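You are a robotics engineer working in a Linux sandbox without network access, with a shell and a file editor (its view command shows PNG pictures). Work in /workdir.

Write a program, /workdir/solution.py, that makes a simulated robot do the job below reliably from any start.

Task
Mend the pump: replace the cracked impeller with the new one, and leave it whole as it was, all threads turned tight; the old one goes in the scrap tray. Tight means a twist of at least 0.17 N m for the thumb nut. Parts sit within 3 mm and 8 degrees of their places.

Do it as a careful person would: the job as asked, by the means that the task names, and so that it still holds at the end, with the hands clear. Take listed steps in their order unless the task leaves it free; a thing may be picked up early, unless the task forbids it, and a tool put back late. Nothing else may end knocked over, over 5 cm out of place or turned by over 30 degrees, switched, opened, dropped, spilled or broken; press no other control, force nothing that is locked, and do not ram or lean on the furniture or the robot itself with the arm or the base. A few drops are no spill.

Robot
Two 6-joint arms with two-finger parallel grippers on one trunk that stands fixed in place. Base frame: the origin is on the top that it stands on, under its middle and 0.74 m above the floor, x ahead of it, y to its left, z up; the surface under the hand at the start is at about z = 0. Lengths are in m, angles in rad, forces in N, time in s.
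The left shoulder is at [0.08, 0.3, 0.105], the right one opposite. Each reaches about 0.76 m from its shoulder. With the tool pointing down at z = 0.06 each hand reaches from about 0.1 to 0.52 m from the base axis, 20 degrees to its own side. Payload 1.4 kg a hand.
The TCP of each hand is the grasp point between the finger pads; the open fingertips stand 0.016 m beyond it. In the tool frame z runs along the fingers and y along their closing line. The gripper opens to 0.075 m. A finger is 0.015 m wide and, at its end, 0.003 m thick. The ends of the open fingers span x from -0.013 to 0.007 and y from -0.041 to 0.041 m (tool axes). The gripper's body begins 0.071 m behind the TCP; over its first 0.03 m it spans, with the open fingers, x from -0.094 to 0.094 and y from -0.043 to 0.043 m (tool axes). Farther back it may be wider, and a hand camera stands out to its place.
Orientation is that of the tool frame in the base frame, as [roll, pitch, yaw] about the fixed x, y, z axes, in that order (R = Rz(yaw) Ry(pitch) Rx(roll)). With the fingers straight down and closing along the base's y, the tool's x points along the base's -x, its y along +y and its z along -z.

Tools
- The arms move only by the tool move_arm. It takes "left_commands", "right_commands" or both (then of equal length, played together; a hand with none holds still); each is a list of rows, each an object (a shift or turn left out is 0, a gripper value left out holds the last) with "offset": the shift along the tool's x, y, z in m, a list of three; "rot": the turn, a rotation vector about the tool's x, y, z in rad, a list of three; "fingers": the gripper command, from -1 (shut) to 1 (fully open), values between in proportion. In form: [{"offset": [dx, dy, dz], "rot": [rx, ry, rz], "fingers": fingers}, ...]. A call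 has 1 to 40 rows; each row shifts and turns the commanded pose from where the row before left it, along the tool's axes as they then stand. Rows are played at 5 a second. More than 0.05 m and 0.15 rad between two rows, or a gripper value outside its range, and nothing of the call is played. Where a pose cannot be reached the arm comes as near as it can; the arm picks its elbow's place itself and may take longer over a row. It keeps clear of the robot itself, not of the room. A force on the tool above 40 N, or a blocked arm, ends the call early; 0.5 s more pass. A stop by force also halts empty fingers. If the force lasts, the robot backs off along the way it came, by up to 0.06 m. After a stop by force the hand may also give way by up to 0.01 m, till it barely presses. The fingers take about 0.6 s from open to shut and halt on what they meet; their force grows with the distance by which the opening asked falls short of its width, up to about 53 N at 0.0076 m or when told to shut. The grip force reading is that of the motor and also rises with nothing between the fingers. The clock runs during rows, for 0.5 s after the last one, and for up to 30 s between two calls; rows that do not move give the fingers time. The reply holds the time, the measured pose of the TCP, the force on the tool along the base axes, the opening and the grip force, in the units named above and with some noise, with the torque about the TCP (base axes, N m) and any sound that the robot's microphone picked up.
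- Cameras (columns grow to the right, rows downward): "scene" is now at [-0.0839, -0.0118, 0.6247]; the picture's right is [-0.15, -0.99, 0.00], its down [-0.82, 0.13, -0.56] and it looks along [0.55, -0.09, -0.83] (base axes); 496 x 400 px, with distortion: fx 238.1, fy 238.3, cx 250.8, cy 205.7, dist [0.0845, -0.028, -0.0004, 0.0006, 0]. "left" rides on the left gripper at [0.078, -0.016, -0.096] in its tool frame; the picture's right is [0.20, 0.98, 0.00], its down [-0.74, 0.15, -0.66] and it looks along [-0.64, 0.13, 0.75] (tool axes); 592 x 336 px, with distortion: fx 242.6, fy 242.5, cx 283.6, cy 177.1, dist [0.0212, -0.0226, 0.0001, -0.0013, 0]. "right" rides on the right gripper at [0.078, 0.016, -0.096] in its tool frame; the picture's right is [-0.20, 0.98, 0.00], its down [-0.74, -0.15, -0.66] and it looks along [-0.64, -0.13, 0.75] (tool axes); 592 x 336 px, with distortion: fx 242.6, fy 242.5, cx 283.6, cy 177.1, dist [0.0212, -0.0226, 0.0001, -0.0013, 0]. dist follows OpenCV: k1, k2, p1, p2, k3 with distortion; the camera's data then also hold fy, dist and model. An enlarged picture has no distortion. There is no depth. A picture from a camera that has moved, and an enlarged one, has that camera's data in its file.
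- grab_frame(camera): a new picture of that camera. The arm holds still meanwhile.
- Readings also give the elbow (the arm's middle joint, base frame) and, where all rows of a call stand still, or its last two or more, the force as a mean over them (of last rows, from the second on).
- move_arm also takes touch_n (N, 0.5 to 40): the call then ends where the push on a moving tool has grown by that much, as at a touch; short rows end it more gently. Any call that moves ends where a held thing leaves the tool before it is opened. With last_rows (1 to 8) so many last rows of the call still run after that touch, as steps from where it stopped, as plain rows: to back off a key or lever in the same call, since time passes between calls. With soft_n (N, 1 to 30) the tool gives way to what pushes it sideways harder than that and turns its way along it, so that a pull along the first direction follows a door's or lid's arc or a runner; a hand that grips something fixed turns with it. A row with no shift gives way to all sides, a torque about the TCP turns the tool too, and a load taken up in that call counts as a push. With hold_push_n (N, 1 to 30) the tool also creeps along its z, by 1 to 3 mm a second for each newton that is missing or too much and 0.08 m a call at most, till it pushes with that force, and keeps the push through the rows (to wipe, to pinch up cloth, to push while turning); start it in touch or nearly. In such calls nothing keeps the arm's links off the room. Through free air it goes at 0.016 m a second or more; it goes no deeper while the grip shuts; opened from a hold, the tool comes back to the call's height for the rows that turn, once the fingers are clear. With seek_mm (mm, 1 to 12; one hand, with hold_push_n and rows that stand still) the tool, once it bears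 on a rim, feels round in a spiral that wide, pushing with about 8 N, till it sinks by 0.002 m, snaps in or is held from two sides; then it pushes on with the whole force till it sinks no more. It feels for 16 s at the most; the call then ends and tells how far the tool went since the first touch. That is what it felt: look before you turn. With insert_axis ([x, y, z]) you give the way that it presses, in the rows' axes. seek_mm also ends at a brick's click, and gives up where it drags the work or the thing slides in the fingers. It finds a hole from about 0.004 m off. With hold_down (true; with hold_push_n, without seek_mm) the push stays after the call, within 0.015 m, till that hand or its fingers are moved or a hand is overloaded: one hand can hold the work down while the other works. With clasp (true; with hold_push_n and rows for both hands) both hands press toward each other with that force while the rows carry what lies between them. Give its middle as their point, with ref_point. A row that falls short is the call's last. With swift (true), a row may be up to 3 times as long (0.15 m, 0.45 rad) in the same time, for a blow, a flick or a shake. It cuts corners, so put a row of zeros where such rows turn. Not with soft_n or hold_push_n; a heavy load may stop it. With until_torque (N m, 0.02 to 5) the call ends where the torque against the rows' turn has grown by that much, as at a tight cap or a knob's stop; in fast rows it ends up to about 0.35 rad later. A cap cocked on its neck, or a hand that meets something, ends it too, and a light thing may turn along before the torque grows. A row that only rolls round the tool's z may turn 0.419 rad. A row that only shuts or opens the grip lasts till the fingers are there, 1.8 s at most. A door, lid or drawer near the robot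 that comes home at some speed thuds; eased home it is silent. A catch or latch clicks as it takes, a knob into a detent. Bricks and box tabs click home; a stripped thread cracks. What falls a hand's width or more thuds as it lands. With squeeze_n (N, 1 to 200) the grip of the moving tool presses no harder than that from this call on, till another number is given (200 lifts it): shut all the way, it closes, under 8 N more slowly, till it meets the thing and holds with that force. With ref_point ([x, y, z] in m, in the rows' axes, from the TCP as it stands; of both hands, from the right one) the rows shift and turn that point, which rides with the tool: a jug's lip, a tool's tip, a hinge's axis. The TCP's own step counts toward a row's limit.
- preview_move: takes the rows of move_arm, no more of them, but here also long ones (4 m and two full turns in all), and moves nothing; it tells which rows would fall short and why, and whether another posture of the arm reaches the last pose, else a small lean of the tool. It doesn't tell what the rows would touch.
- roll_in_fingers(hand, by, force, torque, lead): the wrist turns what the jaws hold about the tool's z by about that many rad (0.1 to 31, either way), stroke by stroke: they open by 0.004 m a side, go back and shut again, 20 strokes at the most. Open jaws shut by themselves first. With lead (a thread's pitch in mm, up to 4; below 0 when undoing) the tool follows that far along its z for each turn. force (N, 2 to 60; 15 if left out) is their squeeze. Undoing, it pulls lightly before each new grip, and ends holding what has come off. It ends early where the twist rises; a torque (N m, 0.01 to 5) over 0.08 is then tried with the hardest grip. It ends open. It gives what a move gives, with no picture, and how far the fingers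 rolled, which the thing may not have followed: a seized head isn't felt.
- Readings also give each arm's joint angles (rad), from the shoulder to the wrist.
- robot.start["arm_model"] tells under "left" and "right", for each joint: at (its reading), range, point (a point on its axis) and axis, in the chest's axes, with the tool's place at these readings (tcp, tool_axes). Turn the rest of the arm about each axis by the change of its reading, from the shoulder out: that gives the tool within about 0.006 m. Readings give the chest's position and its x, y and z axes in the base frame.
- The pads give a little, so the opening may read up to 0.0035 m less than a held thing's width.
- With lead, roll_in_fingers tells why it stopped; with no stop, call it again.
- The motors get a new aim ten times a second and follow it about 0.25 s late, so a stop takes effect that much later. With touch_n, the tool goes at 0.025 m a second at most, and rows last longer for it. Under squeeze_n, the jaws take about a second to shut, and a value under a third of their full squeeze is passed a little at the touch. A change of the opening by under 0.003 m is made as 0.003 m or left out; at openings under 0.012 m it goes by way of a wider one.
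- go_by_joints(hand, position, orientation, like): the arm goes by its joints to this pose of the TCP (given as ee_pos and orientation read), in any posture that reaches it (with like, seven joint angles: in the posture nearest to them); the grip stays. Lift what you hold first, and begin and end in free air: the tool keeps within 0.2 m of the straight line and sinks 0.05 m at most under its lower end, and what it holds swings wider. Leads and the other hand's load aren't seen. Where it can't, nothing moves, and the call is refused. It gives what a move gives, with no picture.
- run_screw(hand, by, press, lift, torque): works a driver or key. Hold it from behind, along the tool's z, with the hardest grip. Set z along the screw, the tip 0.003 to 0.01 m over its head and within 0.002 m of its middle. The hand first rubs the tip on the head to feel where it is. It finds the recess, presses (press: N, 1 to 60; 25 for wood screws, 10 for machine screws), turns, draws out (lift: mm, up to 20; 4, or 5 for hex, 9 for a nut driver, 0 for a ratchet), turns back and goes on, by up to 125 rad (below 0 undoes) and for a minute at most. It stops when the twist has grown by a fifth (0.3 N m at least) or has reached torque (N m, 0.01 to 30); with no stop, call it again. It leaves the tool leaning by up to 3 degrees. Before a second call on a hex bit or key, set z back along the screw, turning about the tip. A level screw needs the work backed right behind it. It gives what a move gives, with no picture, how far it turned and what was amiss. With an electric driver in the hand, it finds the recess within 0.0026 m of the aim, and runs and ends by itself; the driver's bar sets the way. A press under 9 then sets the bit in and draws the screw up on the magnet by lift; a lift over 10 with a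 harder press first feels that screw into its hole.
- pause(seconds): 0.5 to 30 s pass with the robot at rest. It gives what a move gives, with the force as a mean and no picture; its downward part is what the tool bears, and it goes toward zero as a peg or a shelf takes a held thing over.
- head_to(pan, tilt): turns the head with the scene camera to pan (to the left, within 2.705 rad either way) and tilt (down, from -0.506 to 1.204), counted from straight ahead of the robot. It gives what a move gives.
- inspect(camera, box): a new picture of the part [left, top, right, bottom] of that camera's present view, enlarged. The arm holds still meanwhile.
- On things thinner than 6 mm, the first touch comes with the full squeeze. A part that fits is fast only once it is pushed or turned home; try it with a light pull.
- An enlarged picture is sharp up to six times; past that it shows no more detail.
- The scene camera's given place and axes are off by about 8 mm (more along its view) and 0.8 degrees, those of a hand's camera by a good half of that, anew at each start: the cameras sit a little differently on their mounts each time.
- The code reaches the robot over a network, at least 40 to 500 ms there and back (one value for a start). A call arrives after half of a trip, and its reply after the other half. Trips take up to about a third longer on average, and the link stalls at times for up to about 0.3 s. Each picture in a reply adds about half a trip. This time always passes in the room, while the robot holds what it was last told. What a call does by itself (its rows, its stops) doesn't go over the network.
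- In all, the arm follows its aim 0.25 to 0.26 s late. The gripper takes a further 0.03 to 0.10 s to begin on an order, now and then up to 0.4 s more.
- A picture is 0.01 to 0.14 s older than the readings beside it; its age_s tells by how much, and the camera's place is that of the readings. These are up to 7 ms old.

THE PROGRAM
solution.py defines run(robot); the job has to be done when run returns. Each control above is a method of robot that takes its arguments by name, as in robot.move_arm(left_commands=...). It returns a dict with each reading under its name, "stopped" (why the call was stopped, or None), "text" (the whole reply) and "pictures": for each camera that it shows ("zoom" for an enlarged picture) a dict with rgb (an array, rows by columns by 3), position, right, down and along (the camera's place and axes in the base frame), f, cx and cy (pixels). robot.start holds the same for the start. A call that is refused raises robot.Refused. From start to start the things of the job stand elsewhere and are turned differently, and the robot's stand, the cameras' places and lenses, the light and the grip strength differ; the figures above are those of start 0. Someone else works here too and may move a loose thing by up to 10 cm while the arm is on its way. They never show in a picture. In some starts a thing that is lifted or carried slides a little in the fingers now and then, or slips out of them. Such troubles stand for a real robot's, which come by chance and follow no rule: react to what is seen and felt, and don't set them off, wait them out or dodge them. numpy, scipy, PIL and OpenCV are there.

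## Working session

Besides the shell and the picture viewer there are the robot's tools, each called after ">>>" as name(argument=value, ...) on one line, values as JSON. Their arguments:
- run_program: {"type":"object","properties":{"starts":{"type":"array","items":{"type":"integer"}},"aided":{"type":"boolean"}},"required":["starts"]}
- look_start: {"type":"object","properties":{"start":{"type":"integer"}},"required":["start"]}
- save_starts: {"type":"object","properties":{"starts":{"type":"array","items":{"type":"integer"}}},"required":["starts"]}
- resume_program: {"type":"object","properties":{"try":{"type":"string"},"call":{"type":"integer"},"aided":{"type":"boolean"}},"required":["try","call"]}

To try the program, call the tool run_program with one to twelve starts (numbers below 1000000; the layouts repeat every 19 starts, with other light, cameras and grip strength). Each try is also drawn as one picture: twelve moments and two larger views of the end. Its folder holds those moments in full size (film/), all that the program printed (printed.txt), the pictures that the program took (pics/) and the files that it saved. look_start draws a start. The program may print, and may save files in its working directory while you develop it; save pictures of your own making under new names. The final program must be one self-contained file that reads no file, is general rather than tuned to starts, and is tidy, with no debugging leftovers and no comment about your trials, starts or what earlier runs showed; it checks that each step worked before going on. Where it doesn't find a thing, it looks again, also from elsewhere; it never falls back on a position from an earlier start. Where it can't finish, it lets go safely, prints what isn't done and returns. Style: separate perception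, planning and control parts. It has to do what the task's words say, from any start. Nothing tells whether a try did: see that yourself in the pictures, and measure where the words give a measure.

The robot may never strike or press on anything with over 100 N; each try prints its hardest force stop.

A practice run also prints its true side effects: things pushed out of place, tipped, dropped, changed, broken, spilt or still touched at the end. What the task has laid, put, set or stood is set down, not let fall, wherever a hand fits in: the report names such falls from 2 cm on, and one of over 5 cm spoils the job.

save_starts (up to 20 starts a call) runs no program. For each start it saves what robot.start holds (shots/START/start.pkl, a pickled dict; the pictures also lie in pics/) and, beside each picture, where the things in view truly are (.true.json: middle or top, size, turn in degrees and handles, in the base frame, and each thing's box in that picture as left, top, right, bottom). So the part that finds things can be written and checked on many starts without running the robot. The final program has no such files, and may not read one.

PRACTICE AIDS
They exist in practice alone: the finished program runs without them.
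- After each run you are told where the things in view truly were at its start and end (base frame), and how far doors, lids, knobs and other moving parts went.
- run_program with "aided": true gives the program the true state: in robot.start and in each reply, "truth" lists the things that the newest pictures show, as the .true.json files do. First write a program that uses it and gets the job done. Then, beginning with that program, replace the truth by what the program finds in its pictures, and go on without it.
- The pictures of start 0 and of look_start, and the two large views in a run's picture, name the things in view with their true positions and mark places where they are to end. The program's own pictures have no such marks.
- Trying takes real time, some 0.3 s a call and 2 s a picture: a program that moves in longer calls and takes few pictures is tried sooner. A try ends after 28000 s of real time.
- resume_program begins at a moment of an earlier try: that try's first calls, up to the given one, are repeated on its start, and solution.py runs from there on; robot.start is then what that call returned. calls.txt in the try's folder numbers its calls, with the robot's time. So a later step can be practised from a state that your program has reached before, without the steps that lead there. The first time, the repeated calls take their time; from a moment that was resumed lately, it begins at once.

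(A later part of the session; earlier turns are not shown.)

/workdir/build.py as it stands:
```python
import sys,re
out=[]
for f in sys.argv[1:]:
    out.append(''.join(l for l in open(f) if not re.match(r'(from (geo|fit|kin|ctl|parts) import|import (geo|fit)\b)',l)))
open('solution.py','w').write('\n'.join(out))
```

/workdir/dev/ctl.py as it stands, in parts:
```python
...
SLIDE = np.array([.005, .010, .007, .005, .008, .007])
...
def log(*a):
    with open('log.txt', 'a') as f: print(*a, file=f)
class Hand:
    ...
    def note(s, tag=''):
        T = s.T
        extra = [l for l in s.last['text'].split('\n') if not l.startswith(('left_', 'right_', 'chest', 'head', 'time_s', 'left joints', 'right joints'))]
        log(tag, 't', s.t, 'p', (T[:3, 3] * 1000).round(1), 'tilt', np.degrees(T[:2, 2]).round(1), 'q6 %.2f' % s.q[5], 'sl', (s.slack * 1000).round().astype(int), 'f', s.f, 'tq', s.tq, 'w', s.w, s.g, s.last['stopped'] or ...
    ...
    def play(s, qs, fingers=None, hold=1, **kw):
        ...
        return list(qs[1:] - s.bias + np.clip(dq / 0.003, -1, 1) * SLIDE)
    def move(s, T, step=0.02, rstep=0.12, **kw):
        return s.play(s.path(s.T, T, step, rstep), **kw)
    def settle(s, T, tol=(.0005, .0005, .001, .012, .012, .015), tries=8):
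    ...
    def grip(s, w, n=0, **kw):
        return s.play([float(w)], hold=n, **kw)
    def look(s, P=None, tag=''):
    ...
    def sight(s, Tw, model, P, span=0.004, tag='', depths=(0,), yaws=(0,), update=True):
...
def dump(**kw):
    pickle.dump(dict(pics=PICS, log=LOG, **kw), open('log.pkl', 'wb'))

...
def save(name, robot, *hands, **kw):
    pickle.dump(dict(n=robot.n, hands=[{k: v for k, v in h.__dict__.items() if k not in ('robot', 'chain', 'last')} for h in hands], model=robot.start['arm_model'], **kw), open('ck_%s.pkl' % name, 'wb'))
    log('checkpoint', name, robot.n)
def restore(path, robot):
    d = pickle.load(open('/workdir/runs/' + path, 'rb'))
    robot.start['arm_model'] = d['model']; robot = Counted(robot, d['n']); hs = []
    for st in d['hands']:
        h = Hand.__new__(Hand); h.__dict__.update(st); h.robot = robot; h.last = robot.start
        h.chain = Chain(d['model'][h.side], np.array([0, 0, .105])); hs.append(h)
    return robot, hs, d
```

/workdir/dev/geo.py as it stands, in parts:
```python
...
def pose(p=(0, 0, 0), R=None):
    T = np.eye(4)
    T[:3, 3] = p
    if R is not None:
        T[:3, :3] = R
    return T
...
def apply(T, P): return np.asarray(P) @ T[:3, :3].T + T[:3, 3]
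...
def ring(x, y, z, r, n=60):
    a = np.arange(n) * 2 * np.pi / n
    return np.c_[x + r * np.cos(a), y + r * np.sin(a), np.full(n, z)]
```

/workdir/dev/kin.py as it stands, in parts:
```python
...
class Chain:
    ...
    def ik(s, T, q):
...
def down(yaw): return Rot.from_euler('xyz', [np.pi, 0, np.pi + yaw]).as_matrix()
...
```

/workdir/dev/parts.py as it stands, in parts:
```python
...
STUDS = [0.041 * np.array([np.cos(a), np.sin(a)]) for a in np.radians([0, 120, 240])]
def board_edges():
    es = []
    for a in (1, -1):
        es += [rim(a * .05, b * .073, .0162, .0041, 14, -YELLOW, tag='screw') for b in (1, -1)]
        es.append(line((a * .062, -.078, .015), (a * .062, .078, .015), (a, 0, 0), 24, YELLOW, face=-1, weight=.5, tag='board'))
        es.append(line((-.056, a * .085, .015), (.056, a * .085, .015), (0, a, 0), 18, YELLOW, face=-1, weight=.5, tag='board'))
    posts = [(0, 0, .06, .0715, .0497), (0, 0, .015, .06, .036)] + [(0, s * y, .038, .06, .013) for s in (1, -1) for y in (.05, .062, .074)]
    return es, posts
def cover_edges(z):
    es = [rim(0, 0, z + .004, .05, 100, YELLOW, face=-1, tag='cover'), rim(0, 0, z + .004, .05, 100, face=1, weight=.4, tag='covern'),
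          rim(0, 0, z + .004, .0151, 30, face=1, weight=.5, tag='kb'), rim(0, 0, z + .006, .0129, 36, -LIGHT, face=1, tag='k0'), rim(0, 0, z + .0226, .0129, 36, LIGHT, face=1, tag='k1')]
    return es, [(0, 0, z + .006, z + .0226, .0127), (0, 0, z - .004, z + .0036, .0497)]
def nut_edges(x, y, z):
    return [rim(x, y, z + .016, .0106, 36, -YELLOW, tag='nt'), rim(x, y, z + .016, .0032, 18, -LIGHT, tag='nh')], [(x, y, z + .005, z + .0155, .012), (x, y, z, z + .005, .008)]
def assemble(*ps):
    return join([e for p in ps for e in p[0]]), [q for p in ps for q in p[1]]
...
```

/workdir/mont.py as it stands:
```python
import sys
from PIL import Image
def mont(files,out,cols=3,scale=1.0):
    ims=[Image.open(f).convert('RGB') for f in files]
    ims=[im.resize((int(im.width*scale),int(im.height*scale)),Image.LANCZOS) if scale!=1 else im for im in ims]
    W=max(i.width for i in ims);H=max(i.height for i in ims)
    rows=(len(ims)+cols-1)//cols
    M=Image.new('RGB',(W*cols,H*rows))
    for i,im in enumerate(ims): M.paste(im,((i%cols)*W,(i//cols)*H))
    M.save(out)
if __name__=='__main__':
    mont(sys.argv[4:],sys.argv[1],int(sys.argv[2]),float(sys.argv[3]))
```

```bash
cd /workdir; python - <<'E'
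import re
s=open('dev/ctl.py').read()
s=s.replace('''    def move(s, T, step=0.02''','''    def through(s, Ts):
        qs = [s.q + s.bias]
        for T in Ts: qs.append(s.chain.ik(T, qs[-1]))
        qs = np.array(qs[1:]); dq = np.diff(qs, axis=0)
        return list(qs[1:] - s.bias + np.clip(dq / 0.003, -1, 1) * SLIDE)
    def move(s, T, step=0.02''')
s+='''
def arc(p0, p1, y0, y1, step=.4):
    n = int(np.ceil(abs(y1 - y0) / step))
    return [pose(np.array(p0) + (np.array(p1) - p0) * i / n, down(y0 + (y1 - y0) * i / n)) for i in range(n + 1)]
def chain_ik(h, Ts, q):
    qs = [q]
    for T in Ts: qs.append(h.chain.ik(T, qs[-1]))
    qs = np.array(qs[1:]); dq = np.diff(qs, axis=0)
    return list(qs[1:] - h.bias + np.clip(dq / 0.003, -1, 1) * SLIDE), qs[-1]
'''
open('dev/ctl.py','w').write(s)
E
cat > /tmp/e.py <<'E'
def run(robot):
  robot, (h,), d = restore('010_start0/ck_gripped.pkl', robot)
  try:
    Tp = pose([.33, -.048, 0])
    box = np.vstack([ring(0, 0, .07, .06, 12), ring(0, 0, .1, .05, 12)])
    N = apply(Tp, np.r_[STUDS[2], 0])
    y0, y1 = .7 - 1.85, .7 + 1.85
    z = .0995
    P = lambda z: N + [0, 0, z]
    rest = assemble(board_edges(), cover_edges(.072), *[nut_edges(*n, .076) for n in STUDS[:2]])
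    qs, q = chain_ik(h, arc(P(z), P(z), y0, y1), h.q + h.bias)
    h.play(qs, swift=True); h.note('turn')
    h.sight(Tp, rest, box, tag='end')
    corr = np.zeros(3)
    def nut():
        t = [t for t in h.last['truth'] if 'nut' in t['name']]; return [(x['centre'], x['yaw'], x['tilt']) for x in t][-1:]
    for i in range(24):
        off = h.T[:3, :3].T @ (P(z) - h.T[:3, 3]); log('nut in tool', (off * 1000).round(1), nut())
        z += .00059
        back, q = chain_ik(h, arc(P(z), P(z), y1, y0), h.q + h.bias)
        fwd, q = chain_ik(h, arc(P(z), P(z + .0005), y0, y1), q)
        h.play([.033] + back + [0.] + fwd, swift=True, hold=0); h.note('stroke %d' % i)
        if i % 3 == 2: h.look(apply(h.T, ring(0, 0, .02, .03)), tag='nut')
        if i >= 5:
            z0 = h.T[2, 3]
            h.move(pose([0, 0, .008]) @ h.T, hold=0); h.note('  pull')
            if h.T[2, 3] - z0 > .004: break
    save('free', robot, h)
    log(nut())
    h.sight(Tp, rest, box, tag='free')
    h.move(pose([0, 0, .012]) @ h.T); h.note('up')
    h.sight(Tp, rest, box, tag='free')
    h.look(apply(h.T, ring(0,0,.02,.025)), tag='nut')
  finally:
    dump(bias=h.bias, mount=h.mount)
E
python build.py dev/geo.py dev/kin.py dev/fit.py dev/parts.py dev/ctl.py /tmp/e.py
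```

```text
(no output)
```

>>> resume_program(try="010_start0", call=11, aided=true)

```text
start 0: the program ran to its end; ended at 85 s after 24 calls; force stops 0; side effects: ip nut2 is still touched; picture: runs/011_start0/film.png
truly, at the start (base frame, m): new impeller middle [0.19, 0.096, 0.019], turned 63.0 degrees; pump cover middle [0.33, -0.048, 0.085], turned -90.0 degrees; thumb nut middle [0.371, -0.048, 0.084], turned -90.0 degrees; thumb nut middle [0.309, -0.012, 0.084], turned -90.0 degrees; thumb nut middle [0.31, -0.084, 0.084], turned -90.0 degrees; scrap top [0.282, -0.261, 0.004], turned -67.0 degrees; scrap tray middle [0.282, -0.261, 0.014], turned -67.0 degrees; pump leaflet middle [0.601, -0.173, 0.133], turned -90.0 degrees
truly, at the end (base frame, m): new impeller middle [0.19, 0.096, 0.019], turned 63.0 degrees; pump cover middle [0.33, -0.048, 0.085], turned -90.0 degrees; thumb nut middle [0.371, -0.048, 0.084], turned -90.0 degrees; thumb nut middle [0.31, -0.012, 0.084], turned -90.0 degrees; thumb nut middle [0.308, -0.085, 0.106], turned 73.0 degrees; scrap top [0.282, -0.261, 0.004], turned -67.0 degrees; scrap tray middle [0.282, -0.261, 0.014], turned -67.0 degrees; pump leaflet middle [0.601, -0.173, 0.133], turned -90.0 degrees
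```

```bash
cd /workdir; cat runs/011_start0/log.txt | cut -c1-260; ls runs/011_start0/pics; python mont.py /tmp/m.png 3 1 runs/011_start0/pics/*zoom.png
```

```text
turn t 19.0 p [309.4 -84.   98.3] tilt [-0.3 -0.4] q6 -1.69 sl [  5 -19  13 -11  -1 -16] f [2.4 1.1 0.3] tq [ 0.24 -0.06 -0.04] w 0.0219 25.8 
sight end support 0.78 [-0.2  0.9 -0.4] [-0.3 -0.2 -0.3]
nut in tool [ 0.5  0.2 -1.6] [([0.31, -0.084, 0.085], 122.0, 0)]
stroke 0 t 24.9 p [309.4 -83.3 100.7] tilt [-0.2  0.2] q6 -1.70 sl [  6 -12  11  -7   4 -16] f [3.6 1.5 0.8] tq [ 0.12  0.06 -0.11] w 0.0216 30.5 
nut in tool [0.2 0.2 0.6] [([0.309, -0.084, 0.085], -26.0, 0)]
stroke 1 t 30.7 p [309.  -82.9 102.7] tilt [0.1 0.1] q6 -1.70 sl [  2  -9  12  -9   0 -16] f [3.4 3.6 0.9] tq [-0.16  0.16 -0.09] w 0.0216 30.3 
nut in tool [0.7 0.2 2. ] [([0.309, -0.084, 0.086], -174.0, 0)]
stroke 2 t 37.0 p [309.3 -83.  102.6] tilt [-0.3  0.3] q6 -1.70 sl [  7 -12  14 -10   8 -15] f [1.8 1.4 2.2] tq [ 0.2   0.01 -0.03] w 0.0213 31.1 
nut in tool [0.5 0.3 1.3] [([0.309, -0.083, 0.086], 38.0, 0)]
stroke 3 t 42.9 p [309.7 -83.5 103.5] tilt [-0.1 -0.1] q6 -1.70 sl [  5 -13  15 -12   0 -16] f [1.2 1.1 1.6] tq [ 0.15 -0.02 -0.02] w 0.0216 26.3 
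nut in tool [-0.2  0.1  1.6] [([0.31, -0.083, 0.087], -110.0, 0)]
stroke 4 t 48.7 p [309.7 -83.5 104.8] tilt [0. 0.] q6 -1.70 sl [  5 -11  16 -12   0 -16] f [1.7 0.3 2.5] tq [ 0.18 -0.04 -0.05] w 0.0216 25.7 
nut in tool [-0.2  0.1  2.4] [([0.31, -0.083, 0.088], 100.0, 0)]
stroke 5 t 54.4 p [309.5 -83.3 105.7] tilt [-0.4  0.2] q6 -1.71 sl [  7 -12  19 -17   7  -8] f [1.4 1.7 3.3] tq [ 0.11  0.05 -0.05] w 0.0216 26.0 
  pull t 55.3 p [309.  -84.7 105.9] tilt [-0.7 -0.1] q6 -1.71 sl [  2  -8 -34  28   1   2] f [-1.2 -2.8 -8.1] tq [ 0.03 -0.11  0.04] w 0.0216 26.0 
nut in tool [-0.2 -1.3  2.9] [([0.31, -0.084, 0.088], -49.0, 0)]
stroke 6 t 61.4 p [309.8 -83.9 106. ] tilt [-0.2  0.1] q6 -1.71 sl [  8 -10  15 -13   4  -8] f [2.6 3.5 1.4] tq [-0.06  0.17 -0.04] w 0.0216 26.3 
  pull t 62.2 p [309.4 -85.3 106.3] tilt [-0.5 -0.2] q6 -1.71 sl [  2  -9 -33  26   0   3] f [ -1.5  -3.3 -10.7] tq [ 0.02 -0.13 -0.01] w 0.0216 26.1 
nut in tool [-0.9 -1.6  2.7] [([0.31, -0.084, 0.089], 162.0, 0)]
stroke 7 t 68.4 p [310.  -83.7 107.1] tilt [-0.2  0.1] q6 -1.70 sl [  8 -13  21 -17   4 -16] f [2.2 0.6 3.7] tq [ 0.07  0.06 -0.03] w 0.0216 26.3 
  pull t 69.2 p [309.8 -85.2 107.4] tilt [-0.8 -0.4] q6 -1.70 sl [  3 -14 -26  20   1   1] f [-2.3 -3.  -8.7] tq [ 0.05 -0.13  0.03] w 0.0216 25.3 
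nut in tool [-1.2 -1.3  3.2] [([0.31, -0.084, 0.089], 12.0, 0)]
stroke 8 t 75.5 p [309.9 -84.2 106.7] tilt [-0.5  0.2] q6 -1.71 sl [ 11 -12  17 -15   9  -6] f [2.5 0.6 1.1] tq [ 0.12 -0.08 -0.08] w 0.0216 26.0 
  pull t 76.5 p [309.7 -85.8 106.6] tilt [-0.8  0.1] q6 -1.72 sl [  4  -6 -37  30   3   7] f [-2.3 -2.8 -7.7] tq [ 0.05 -0.09  0.  ] w 0.0216 25.4 
nut in tool [-1.4 -1.8  1.8] [([0.31, -0.084, 0.09], -138.0, 0)]
stroke 9 t 82.7 p [310.  -83.2 107.3] tilt [ 0.1 -0.3] q6 -1.70 sl [  2 -16  19 -14  -5 -19] f [2.8 1.  1.4] tq [0.01 0.02 0.  ] w 0.0216 25.8 
  pull t 83.5 p [310.  -84.1 114.7] tilt [ 0.1 -0.4] q6 -1.71 sl [  2  -3 -12   7   0   7] f [-0.7  0.  -1.9] tq [ 0.02 -0.08  0.  ] w 0.0216 26.1 
checkpoint free 31
[([0.309, -0.083, 0.097], 73.0, 0)]
sight free support 0.74 [-0.2  0.8 -0. ] [-0.1 -0.2  0.1]
up t 84.8 p [308.6 -85.3 123.3] tilt [ 0.  -0.8] q6 -1.71 sl [  0  -2 -21  10  -1  -1] f [-0.2  0.1 -1.9] tq [-0.01 -0.04 -0.03] w 0.0216 25.5 
sight free support 0.71 [-0.3  0.3 -0. ] [-0.   0.1  0.1]
017_zoom.json
017_zoom.png
024_zoom.json
024_zoom.png
031_zoom.json
031_zoom.png
041_zoom.json
041_zoom.png
046_zoom.json
046_zoom.png
048_zoom.json
048_zoom.png
049_zoom.json
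049_zoom.png
```

View /tmp/m.png

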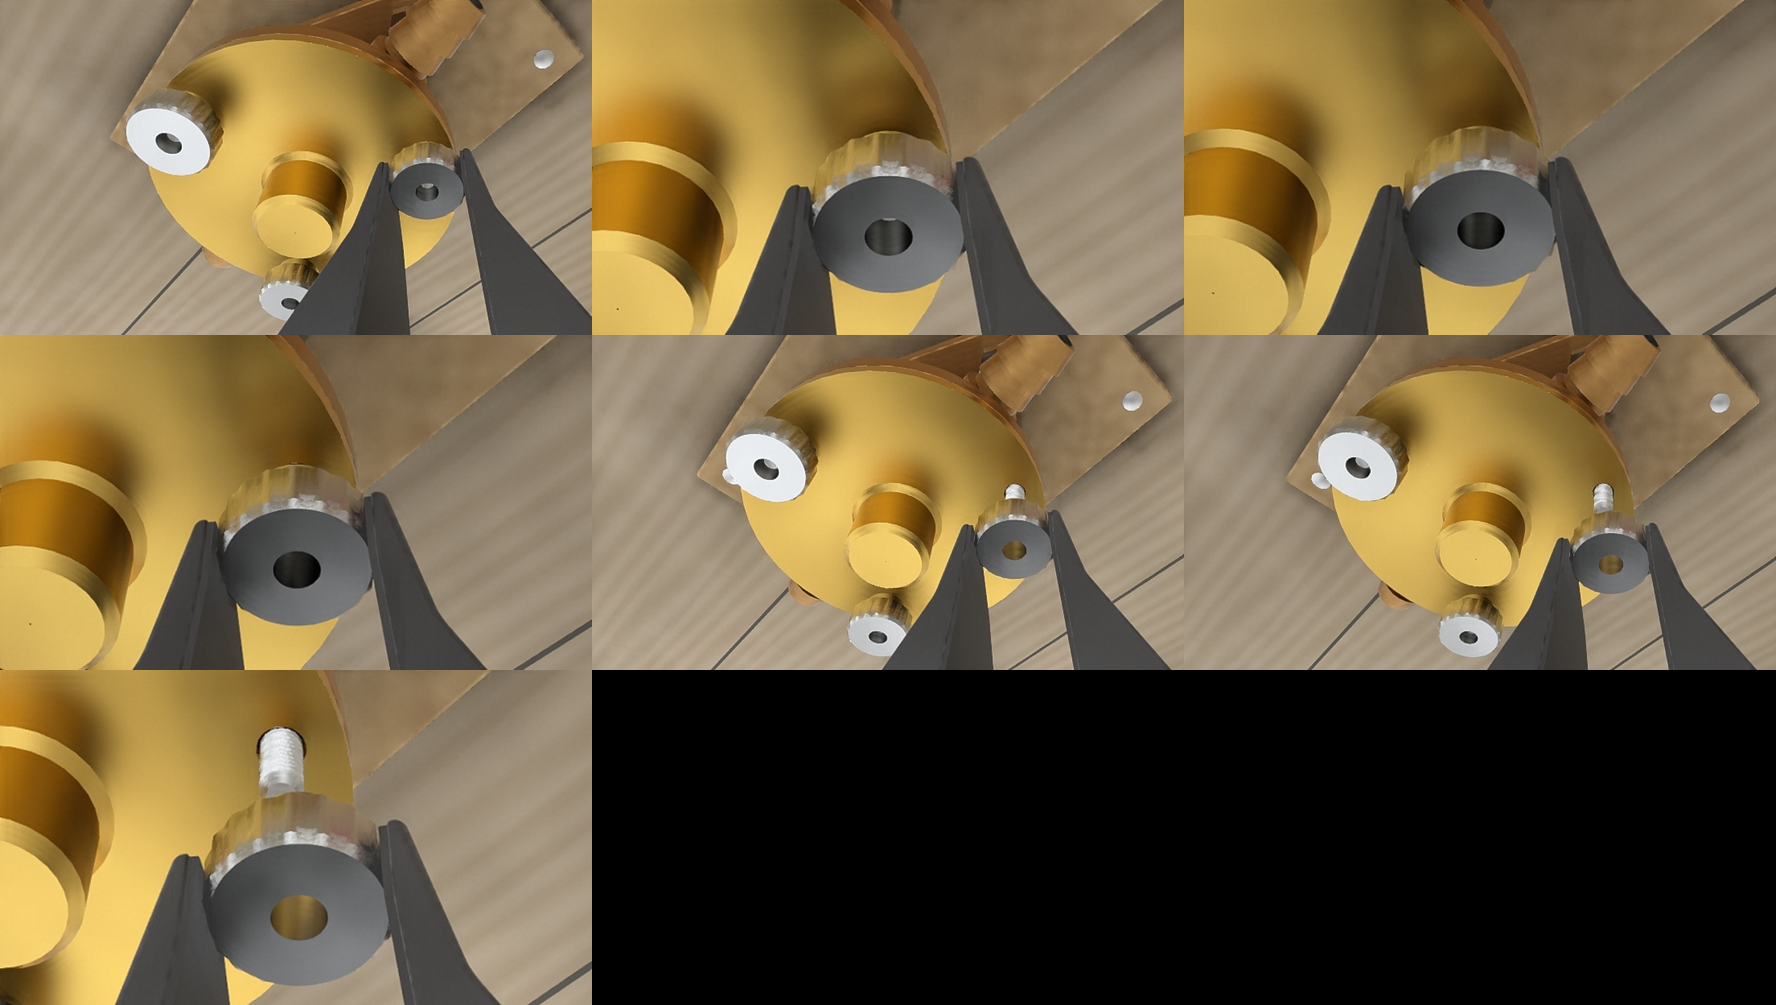

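```bash
cd /workdir
cat > /tmp/e.py <<'E'
def run(robot):
  robot, (h,), d = restore('011_start0/ck_free.pkl', robot)
  try:
    Tp = pose([.33, -.048, 0])
    box = np.vstack([ring(0, 0, .07, .06, 12), ring(0, 0, .1, .05, 12)])
    def nut():
        t = [t for t in h.last['truth'] if 'nut' in t['name']]; return [(x['centre'], x['yaw'], x['tilt']) for x in t]
    def go(p0, p1, y0, y1, **kw):
        n = int(max(np.ceil(abs(y1 - y0) / .3), np.ceil(np.linalg.norm(np.array(p1) - p0) / .04), 1))
        Ts = [pose(np.array(p0) + (np.array(p1) - p0) * i / n, down(y0 + (y1 - y0) * i / n)) for i in range(n + 1)]
        qs, q = chain_ik(h, Ts, h.q + h.bias); h.play(qs, swift=True, **kw)
    spots = {2: np.array([.20, -.13, 0]), 1: np.array([.20, -.06, 0]), 0: np.array([.15, -.1, 0])}
    def put(k, yaw):
        h.move(pose([0, 0, .125 - h.T[2, 3]]) @ h.T); h.note('up')
        S = spots[k]; ys = np.arctan2(S[1] + .3, S[0] - .06)
        go(h.T[:3, 3], S + [0, 0, .125], yaw, ys); h.note('over spot')
        go(h.T[:3, 3], S + [0, 0, .04], ys, ys); h.note('low')
        h.look(apply(h.T, ring(0, 0, .02, .03)), tag='held')
        h.move(pose(S + [0, 0, .015], down(ys)), step=.005); h.note('touch')
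        h.grip(.045); h.note('open')
        h.look(apply(h.T, ring(0, 0, .02, .03)), tag='set')
        go(h.T[:3, 3], S + [0, 0, .05], ys, ys); h.note('low')
        h.look(ring(*S, .03), tag='set2'); log(nut())
        go(h.T[:3, 3], S + [0, 0, .125], ys, ys); h.note('high')
        return ys
    yaw = put(2, .7 + 1.85)
    left = [0, 1]
    for k in (1, 0):
        N = apply(Tp, np.r_[STUDS[k], 0]); P = lambda z: N + [0, 0, z]
        az = np.arctan2(N[1] + .3, N[0] - .06); y0, y1 = az - 1.85, az + 1.85
        model = assemble(board_edges(), cover_edges(.072), *[nut_edges(*STUDS[j], .076) for j in left])
        go(h.T[:3, 3], P(.122), yaw, y0, fingers=-.1); h.note('over')
        h.sight(Tp, model, box, span=.006, tag='over')
        h.settle(pose(P(.115), down(y0)))
        z = .1005
        h.move(pose(P(z), down(y0)), step=.007); h.note('down')
        h.grip(0, squeeze_n=30); h.note('grip')
        go(P(z), P(z), y0, y0 + .15); h.note('a')
        go(P(z), P(z), y0 + .15, y1); h.note('turn')
        left.remove(k)
        model = assemble(board_edges(), cover_edges(.072), *[nut_edges(*STUDS[j], .076) for j in left])
        z -= .001
        for i in range(16):
            z += .00059
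            back, q = chain_ik(h, arc(P(z), P(z), y1, y0), h.q + h.bias)
            fwd, q = chain_ik(h, arc(P(z), P(z + .0005), y0, y1), q)
            h.play([.033] + back + [0.] + fwd, swift=True, hold=0); h.note('stroke %d' % i); log(nut())
            if i >= 8:
                z0 = h.T[2, 3]
                h.move(pose([0, 0, .008]) @ h.T, hold=0); h.note('  pull')
                if h.T[2, 3] - z0 > .004: break
        yaw = put(k, y1)
    save('nutsoff', robot, h, yaw=yaw)
    az = np.arctan2(-.048 + .3, .33 - .06)
    C = Tp[:3, 3]
    go(h.T[:3, 3], C + [0, 0, .125], yaw, az); h.note('over')
    model = assemble(board_edges(), cover_edges(.072))
    h.sight(Tp, model, box, span=.006, tag='cover')
    h.settle(pose(C + [0, 0, .12], down(az)))
    h.move(pose(C + [0, 0, .097], down(az)), step=.007); h.note('down')
    h.grip(0, squeeze_n=40); h.note('grip')
    h.sight(Tp, model, box, tag='covergrip')
    h.move(pose(C + [0, 0, .125], down(az)), step=.004); h.note('lift')
    h.look(apply(Tp, box), tag='lifted')
    h.move(pose(C + [0, 0, .145], down(az)), step=.004); h.note('lift')
    h.look(apply(Tp, box), tag='lifted')
    save('coverup', robot, h, yaw=az)
    S = np.array([.42, -.19, 0]); ys = np.arctan2(S[1] + .3, S[0] - .06)
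    S = np.array([.19, -.39, 0])
    h.look(tag='wide')
  finally:
    dump(bias=h.bias, mount=h.mount)
E
python build.py dev/geo.py dev/kin.py dev/fit.py dev/parts.py dev/ctl.py /tmp/e.py
```

```text
(no output)
```

>>> resume_program(try="011_start0", call=31, aided=true)

```text
start 0: the program ran to its end; ended at 296 s after 100 calls; force stops 0; side effects: ip cover is still touched; picture: runs/012_start0/film.png
truly, at the start (base frame, m): new impeller middle [0.19, 0.096, 0.019], turned 63.0 degrees; pump cover middle [0.33, -0.048, 0.085], turned -90.0 degrees; thumb nut middle [0.371, -0.048, 0.084], turned -90.0 degrees; thumb nut middle [0.309, -0.012, 0.084], turned -90.0 degrees; thumb nut middle [0.31, -0.084, 0.084], turned -90.0 degrees; scrap top [0.282, -0.261, 0.004], turned -67.0 degrees; scrap tray middle [0.282, -0.261, 0.014], turned -67.0 degrees; pump leaflet middle [0.601, -0.173, 0.133], turned -90.0 degrees
truly, at the end (base frame, m): new impeller middle [0.19, 0.096, 0.019], turned 63.0 degrees; pump cover middle [0.344, -0.033, 0.123], turned -90.0 degrees; thumb nut middle [0.148, -0.096, 0.008], turned -7.0 degrees; thumb nut middle [0.202, -0.05, 0.008], turned -45.0 degrees; thumb nut middle [0.201, -0.127, 0.008], turned -22.0 degrees; cracked impeller middle [0.33, -0.048, 0.069], turned -90.0 degrees; scrap top [0.282, -0.261, 0.004], turned -67.0 degrees; scrap tray middle [0.282, -0.261, 0.014], turned -67.0 degrees; pump leaflet middle [0.601, -0.173, 0.133], turned -90.0 degrees
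```

```bash
cd /workdir; cat runs/012_start0/log.txt | cut -c1-230 | grep -v '^\[('; ls runs/012_start0/pics; python mont.py /tmp/m.png 3 1 $(ls runs/012_start0/pics/*.png | tail -16)
```

```text
up t 84.5 p [309.4 -85.4 121.9] tilt [-0.1 -0.7] q6 -1.71 sl [  1  -4 -18  10  -1  -1] f [-0.2 -0.7 -2.4] tq [-0.02 -0.05  0.04] w 0.0216 26.1 
over spot t 86.5 p [ 201.1 -129.8  124.8] tilt [-0.3 -0. ] q6 -0.01 sl [  0 -16  12   2   4  11] f [-0.4  0.3 -0.6] tq [0.   0.   0.03] w 0.0216 26.6 
low t 88.0 p [ 200.3 -127.6   38.8] tilt [-0.1  0.2] q6 -0.01 sl [-1  2 10  1  4 -1] f [-0.5 -0.5  0.8] tq [-0.06  0.03  0.02] w 0.0216 25.9 
touch t 90.0 p [ 200.1 -128.4   24.2] tilt [-0.1  0.2] q6 -0.01 sl [ -2  22  35 -44   6  -4] f [1.4 0.7 9.9] tq [ 0.01  0.02 -0.01] w 0.0216 25.7 
open t 91.0 p [ 199.4 -129.1   15.8] tilt [-0.1  0.1] q6 -0.01 sl [-4 10 10 -9  4 -4] f [ 0.4 -0.7  1.5] tq [-0.02  0.07  0.07] w 0.0444 0.2 
low t 92.1 p [ 199.  -131.7   49.8] tilt [-0.2  0.1] q6 -0.01 sl [ -1  -4 -14   5   4  -4] f [-1.1 -1.1 -1.4] tq [ 0.03 -0.02  0.01] w 0.0444 0.1 
high t 93.5 p [ 198.6 -130.4  124.5] tilt [-0.3 -0. ] q6 -0.01 sl [  1  -8 -11   4   4   0] f [ 0.  -1.  -1.8] tq [ 0.05 -0.02 -0.02] w 0.0444 0.0 
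over t 95.7 p [307.4 -13.1 122.3] tilt [-0.   0.2] q6 1.73 sl [  3  20 -20  10   2   5] f [-2.7 -2.7 -0.3] tq [ 0.01 -0.01  0.  ] w 0.0336 0.0 
sight over support 0.77 [ 1.6 -2.4 -0.8] [ 0.  -0.2 -0.1]
   settle 0 [ 0.5  3.  -6.5] [-0.2  0.2  0.2]
   settle 1 [ 2.2 -0.7 -1.4] [ 0.1 -0.3 -0.4]
   settle 2 [ 0.7  0.2 -0.3] [ 0.2 -0.5 -0.1]
   settle 3 [ 1.   0.3 -1. ] [ 0.5 -0.3  0.7]
   settle 4 [-0.3  0.1  1.2] [ 0.7 -0.1 -0.2]
   settle 5 [ 1.3 -0.1  0.6] [ 0.4 -0.5 -0.1]
   settle 6 [-1.1 -0.9 -2.8] [ 0.   0.5 -0.2]
   settle 7 [ 0.5  0.2 -1.9] [ 0.4  0.  -0.2]
down t 107.1 p [309.5 -12.1 101.4] tilt [-0.1  0. ] q6 1.73 sl [ -2  -4  13 -10  -3  -3] f [0.5 0.4 0.4] tq [-0.04 -0.01 -0.02] w 0.0336 0.0 
grip t 108.3 p [308.7 -11.6 100. ] tilt [-0.   0.1] q6 1.73 sl [-4 -2  6 -2 -3 -3] f [ 1.6  1.8 -0.5] tq [-0.08  0.09  0.03] w 0.0219 25.9 
a t 109.8 p [309.7 -13.3  99.9] tilt [-0.2 -0.1] q6 1.59 sl [  0   9  -9   4   1 -12] f [-2.6 -2.2  0.1] tq [ 0.08 -0.05 -0.1 ] w 0.0216 29.9 
turn t 113.0 p [311.1 -14.7 101.5] tilt [ 0.1 -0.2] q6 -1.73 sl [  4 -10  11 -11  -4 -12] f [2.5 1.2 0.3] tq [-0.02  0.04 -0.02] w 0.0216 30.3 
stroke 0 t 118.9 p [311.6 -15.  102.2] tilt [ 0.3 -0.4] q6 -1.73 sl [  6 -12  15 -15  -8 -15] f [3.3 3.5 2.6] tq [-0.1   0.06 -0.04] w 0.0216 30.7 
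stroke 1 t 124.7 p [312.  -15.3 102.1] tilt [ 0.3 -0.4] q6 -1.73 sl [  7 -11  11 -10  -9 -14] f [1.6 0.1 3.5] tq [ 0.15 -0.04 -0.08] w 0.0216 30.3 
stroke 2 t 130.7 p [312.  -15.1 102.9] tilt [ 0.5 -0.6] q6 -1.72 sl [  5 -13  14 -11 -13 -22] f [2.6 0.4 1.3] tq [ 0.25 -0.12 -0.06] w 0.0216 31.3 
stroke 3 t 136.5 p [311.9 -15.  103.4] tilt [ 0.1 -0.7] q6 -1.73 sl [  6 -20  23 -21  -9 -21] f [2.2 0.9 0.7] tq [ 0.24 -0.12 -0.05] w 0.0216 30.9 
stroke 4 t 142.6 p [312.4 -15.4 103.7] tilt [ 0.2 -0.7] q6 -1.73 sl [  8 -17  18 -17  -9 -13] f [ 0.7 -1.2  0. ] tq [ 0.28 -0.11 -0.03] w 0.0216 31.7 
stroke 5 t 148.4 p [312.2 -14.9 104. ] tilt [ 0.3 -0.8] q6 -1.72 sl [  5 -20  20 -16 -13 -25] f [ 1.8 -0.3  0.5] tq [ 0.24 -0.14 -0.02] w 0.0216 31.2 
stroke 6 t 154.2 p [312.1 -15.  105.3] tilt [ 0.5 -0.7] q6 -1.73 sl [  5 -15  17 -14 -13 -20] f [1.7 0.9 2.5] tq [ 0.21 -0.07 -0.08] w 0.0216 25.8 
stroke 7 t 159.9 p [313.7 -15.9 104.4] tilt [ 0.6 -0.8] q6 -1.72 sl [  8 -17  13  -9 -17 -22] f [ 2.6  0.6 -0.4] tq [ 0.24 -0.09 -0.05] w 0.0216 30.8 
stroke 8 t 165.3 p [312.8 -15.1 105.8] tilt [ 0.5 -0.9] q6 -1.72 sl [  5 -21  21 -17 -16 -23] f [ 1.3 -0.3  1.1] tq [ 0.28 -0.13 -0.04] w 0.0216 26.0 
  pull t 166.1 p [312.5 -16.6 106.2] tilt [ 0.2 -1.8] q6 -1.72 sl [  0  -9 -25  17  -4   0] f [-0.9 -3.7 -9.2] tq [ 0.07 -0.17 -0.02] w 0.0216 25.9 
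stroke 9 t 172.5 p [312.9 -14.9 106.3] tilt [ 0.  -0.7] q6 -1.74 sl [  9 -21  23 -20  -8  -7] f [3.2 2.4 2.2] tq [ 0.    0.06 -0.01] w 0.0216 25.6 
  pull t 173.3 p [313.2 -15.7 112.7] tilt [ 0.  -0.9] q6 -1.74 sl [  1   0 -12   9  -2  -1] f [-2.  -3.  -1.4] tq [ 0.   -0.02  0.02] w 0.0216 25.5 
up t 174.3 p [313.5 -15.7 123.7] tilt [ 0.2 -0.9] q6 -1.74 sl [  0   8 -14  12  -2   0] f [-0.7 -2.8 -2.6] tq [ 0.05 -0.06 -0.01] w 0.0216 25.4 
over spot t 176.3 p [202.4 -56.3 125.3] tilt [0.  0.1] q6 -0.01 sl [  3 -26  27  -8   0  11] f [1.9 1.7 1. ] tq [0.   0.   0.04] w 0.0216 25.9 
low t 177.7 p [200.7 -55.5  41. ] tilt [0.1 0.2] q6 0.00 sl [-5  0 24 -8  0 -5] f [ 0.1 -1.   1.3] tq [-0.02  0.04 -0.01] w 0.0216 26.0 
touch t 179.9 p [201.3 -56.6  22.7] tilt [0.1 0.2] q6 0.00 sl [ -3  12  38 -34   0  -9] f [0.7 2.1 8.2] tq [-0.08 -0.07 -0.02] w 0.0216 26.0 
open t 180.9 p [201.1 -56.8  17.3] tilt [0.1 0.2] q6 -0.00 sl [ -3   6  23 -12   0  -3] f [-0.3  1.5  2. ] tq [-0.04  0.01 -0.03] w 0.0447 0.0 
low t 182.1 p [200.4 -61.   51.4] tilt [-0.1 -0.2] q6 -0.01 sl [-1 -9 -3 -3  0 -1] f [ 0.5  1.3 -0.4] tq [0.   0.01 0.02] w 0.0447 0.1 
high t 183.5 p [200.  -61.4 122.7] tilt [-0.1 -0.2] q6 -0.01 sl [  4  -9 -18  11   0   7] f [ 0.9 -0.3 -2.3] tq [0.02 0.   0.  ] w 0.0447 0.2 
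over t 185.9 p [370.9 -47.7 124.6] tilt [ 0.1 -0.1] q6 1.74 sl [-7  9  5 -6 -2  4] f [-2.2 -1.1 -1.3] tq [-0.04 -0.05  0.06] w 0.0336 0.1 
sight over support 0.80 [-1.3  0.4  0.7] [0.3 0.2 0.6]
   settle 0 [  1.4  -0.7 -10.3] [-0.1 -0.1 -0.6]
   settle 1 [ 0.3  0.5 -3.6] [0.4 0.3 0. ]
   settle 2 [ 0.9 -1.7 -2.9] [ 0.1 -0.1  0.5]
   settle 3 [ 0.8 -0.3  1.1] [ 0.6 -0.7  0.1]
   settle 4 [ 0.5 -0.5  0.5] [ 0.8 -0.4  0.5]
   settle 5 [ 0.4 -1.7 -1.5] [ 0.1 -0.7  0.2]
   settle 6 [ 0.2 -1.7 -2.7] [ 0.3 -0.2 -0.4]
   settle 7 [-1.5 -1.6 -0.3] [ 0.1 -0.1 -0.2]
down t 197.4 p [371.6 -46.2 100.5] tilt [0.1 0.1] q6 1.75 sl [ -5 -15  14  -6  -5   1] f [2.8 2.5 1.3] tq [-0.04  0.    0.02] w 0.0336 0.1 
grip t 198.8 p [370.  -46.1 100.4] tilt [-0.2 -0.1] q6 1.75 sl [ -8 -16  16 -12  -5   1] f [-0.2  0.  -1.3] tq [ 0.06 -0.09 -0.06] w 0.0219 26.5 
a t 199.8 p [370.5 -47.4 100.4] tilt [-0.  -0.1] q6 1.60 sl [ -5   9  -6   3  -2 -12] f [-4.  -2.  -0.9] tq [ 0.05 -0.1  -0.07] w 0.0219 26.0 
turn t 203.0 p [371.7 -48.2 101.7] tilt [-0.1 -0.4] q6 -1.72 sl [ -1 -19  25 -20  -4 -17] f [3.7 2.6 2.6] tq [-0.1   0.12 -0.09] w 0.0219 25.8 
stroke 0 t 209.3 p [372.4 -48.5  99.7] tilt [ 0.1 -0.5] q6 -1.73 sl [  1 -19  16 -10  -8 -14] f [5.1 3.2 1.6] tq [-0.1   0.12 -0.04] w 0.0216 30.9 
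stroke 1 t 215.3 p [371.8 -48.1 100.3] tilt [ 0.2 -0.2] q6 -1.72 sl [  0 -15  10  -3  -5 -24] f [2.3 1.5 1.8] tq [ 0.19 -0.06 -0.05] w 0.0216 30.7 
stroke 2 t 221.1 p [372.7 -49.1 101.4] tilt [ 0.2 -0.2] q6 -1.73 sl [  4 -14  11  -5  -5 -16] f [4.  2.9 2.4] tq [ 0.07  0.06 -0.05] w 0.0216 31.6 
stroke 3 t 227.3 p [372.4 -48.8 101.5] tilt [ 0.  -0.4] q6 -1.72 sl [  2 -20  17 -11  -6 -18] f [3.7 3.3 1.7] tq [-0.09  0.14 -0.07] w 0.0216 25.9 
stroke 4 t 233.6 p [372.3 -48.6 102. ] tilt [ 0.  -0.4] q6 -1.72 sl [  2 -19  15  -9  -5 -18] f [2.7 1.8 2.2] tq [ 0.17 -0.03 -0.04] w 0.0216 26.4 
stroke 5 t 239.6 p [371.7 -48.2 101.3] tilt [ 0.  -0.4] q6 -1.72 sl [  0 -19  11  -5  -6 -20] f [1.4 1.1 1.9] tq [ 0.04  0.06 -0.05] w 0.0216 31.4 
stroke 6 t 245.4 p [371.6 -48.2 102.3] tilt [-0.1 -0.1] q6 -1.72 sl [  2 -17  11  -4   0 -22] f [3.1 0.8 0.9] tq [ 0.23 -0.11 -0.05] w 0.0216 30.9 
stroke 7 t 251.7 p [372.2 -48.7 103.5] tilt [ 0.2 -0.1] q6 -1.72 sl [  2 -12   5   1  -5 -20] f [3.8 1.8 2.2] tq [ 0.13  0.08 -0.08] w 0.0216 31.0 
stroke 8 t 258.0 p [371.7 -48.5 104.4] tilt [0.3 0. ] q6 -1.73 sl [  1  -8  -1   5  -4 -16] f [5.2 3.4 1.1] tq [ 0.03  0.09 -0.06] w 0.0216 30.4 
  pull t 258.8 p [370.9 -49.  104.1] tilt [ 0.1 -0.4] q6 -1.73 sl [ -1   0 -35  28  -1  -1] f [-1.6 -3.6 -5.6] tq [ 0.15 -0.1   0.  ] w 0.0216 30.7 
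stroke 9 t 265.0 p [371.  -47.9 103.6] tilt [-0.1 -0.3] q6 -1.73 sl [  0 -16   7  -4  -3 -13] f [4.6 3.6 2. ] tq [ 0.02  0.   -0.04] w 0.0216 31.2 
  pull t 265.8 p [369.8 -49.3 108.9] tilt [-0.2 -0.7] q6 -1.73 sl [ -1   6 -22  12  -3   0] f [-1.6 -2.2 -2.2] tq [ 0.05 -0.02  0.03] w 0.0216 31.3 
up t 266.8 p [367.1 -52.1 117.6] tilt [-0.8 -1.1] q6 -1.73 sl [  1  17 -46  25   2   0] f [-2.  -1.5 -1.3] tq [ 0.03 -0.01  0.02] w 0.0216 31.1 
over spot t 268.8 p [ 150.1 -100.4  126.4] tilt [ 0.1 -0.3] q6 0.01 sl [  3 -12  14  -3  -4   7] f [ 2.1  1.1 -0.4] tq [0.03 0.04 0.03] w 0.0216 30.9 
low t 270.2 p [ 148.7 -100.6   39.9] tilt [ 0.1 -0.2] q6 0.01 sl [-5 12  5 -7 -3 -4] f [-0.3  0.9  0.4] tq [-0.03 -0.02  0.  ] w 0.0216 30.8 
touch t 272.2 p [ 148.9 -100.4   19.5] tilt [ 0.  -0.4] q6 0.01 sl [ -7  16  20 -29  -4  -9] f [-1.3  1.5  7.5] tq [ 0.03 -0.05 -0.02] w 0.0216 31.1 
open t 273.2 p [ 148.7 -101.4   15.9] tilt [ 0.  -0.4] q6 0.01 sl [ -6  13   6 -13  -4  -8] f [0.6 0.4 4.1] tq [ 0.03  0.07 -0.05] w 0.0444 0.2 
low t 274.4 p [ 148.9 -102.2   47.1] tilt [ 0.1 -0.3] q6 0.01 sl [ -6  -8 -22  14  -3  -9] f [ 0.1 -1.2 -0.5] tq [-0.02 -0.01 -0.03] w 0.0444 0.1 
high t 275.8 p [ 149.3 -102.6  121.1] tilt [ 0.  -0.4] q6 0.00 sl [ -1  -5 -28  16  -3   1] f [ 0.1 -1.1 -1.5] tq [ 0.02 -0.02  0.01] w 0.0444 0.0 
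checkpoint nutsoff 113
over t 277.6 p [327. -48. 124.] tilt [ 0.  -0.5] q6 0.01 sl [-12  15 -20   8  -6   0] f [-2.2 -2.8 -1.7] tq [-0.01 -0.04  0.  ] w 0.0444 0.1 
sight cover support 0.80 [ 0.8  2.2 -1.8] [-0.3  0.3 -0. ]
   settle 0 [ 2.2 -2.2 -2.2] [ 0.7 -0.3  0. ]
   settle 1 [ 1.9 -1.7 -1.1] [ 0.6 -0.4 -0.1]
   settle 2 [1.1 0.  1.1] [ 0.9 -0.5 -0.1]
   settle 3 [-0.7 -1.4  1.7] [ 0.8  0.3 -0.2]
   settle 4 [ 1.4 -0.3  1. ] [ 0.5 -0.4  0.1]
   settle 5 [ 0.7 -0.3  1.2] [ 0.7 -0.  -0.2]
   settle 6 [1.5 0.1 2. ] [ 0.4 -0.2 -0.1]
   settle 7 [-0.1 -1.1  2.1] [ 0.4  0.7 -0.2]
down t 289.1 p [327.7 -47.7  94.3] tilt [-0.2 -0.4] q6 0.01 sl [-7  1 -4 -1 -4 -2] f [1.2 1.6 1.7] tq [-0.01  0.02  0.01] w 0.0444 0.1 
grip t 290.6 p [328.4 -48.6  93.9] tilt [ 0.  -0.4] q6 0.00 sl [ -5   5 -11   6  -6   0] f [2.2 2.6 2.5] tq [-0.13  0.02  0.03] w 0.0255 37.4 
sight covergrip support 0.78 [-0.3 -1.   0.2] [ 0. -0. -0.]
lift t 293.2 p [328.4 -48.6 116.8] tilt [-0.2 -0.5] q6 0.00 sl [ -4  14 -47  33  -6   0] f [-2.4 -3.1 -5.4] tq [ 0.   -0.02 -0.01] w 0.0255 36.6 
lift t 295.8 p [342.4 -35.4 132.7] tilt [2.6 2.2] q6 0.01 sl [ -4   4 -38  20  -5  -4] f [-2.5 -1.9 -4.8] tq [-0.01  0.01 -0.01] w 0.0255 36.6 
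checkpoint coverup 130
051_zoom.json
051_zoom.png
054_zoom.json
054_zoom.png
056_zoom.json
056_zoom.png
060_zoom.json
060_zoom.png
096_zoom.json
096_zoom.png
099_zoom.json
099_zoom.png
102_zoom.json
102_zoom.png
105_zoom.json
105_zoom.png
139_zoom.json
139_zoom.png
143_zoom.json
143_zoom.png
145_zoom.json
145_zoom.png
148_zoom.json
148_zoom.png
160_zoom.json
160_zoom.png
162_zoom.json
162_zoom.png
164_zoom.json
164_zoom.png
165_right.json
165_right.png
```

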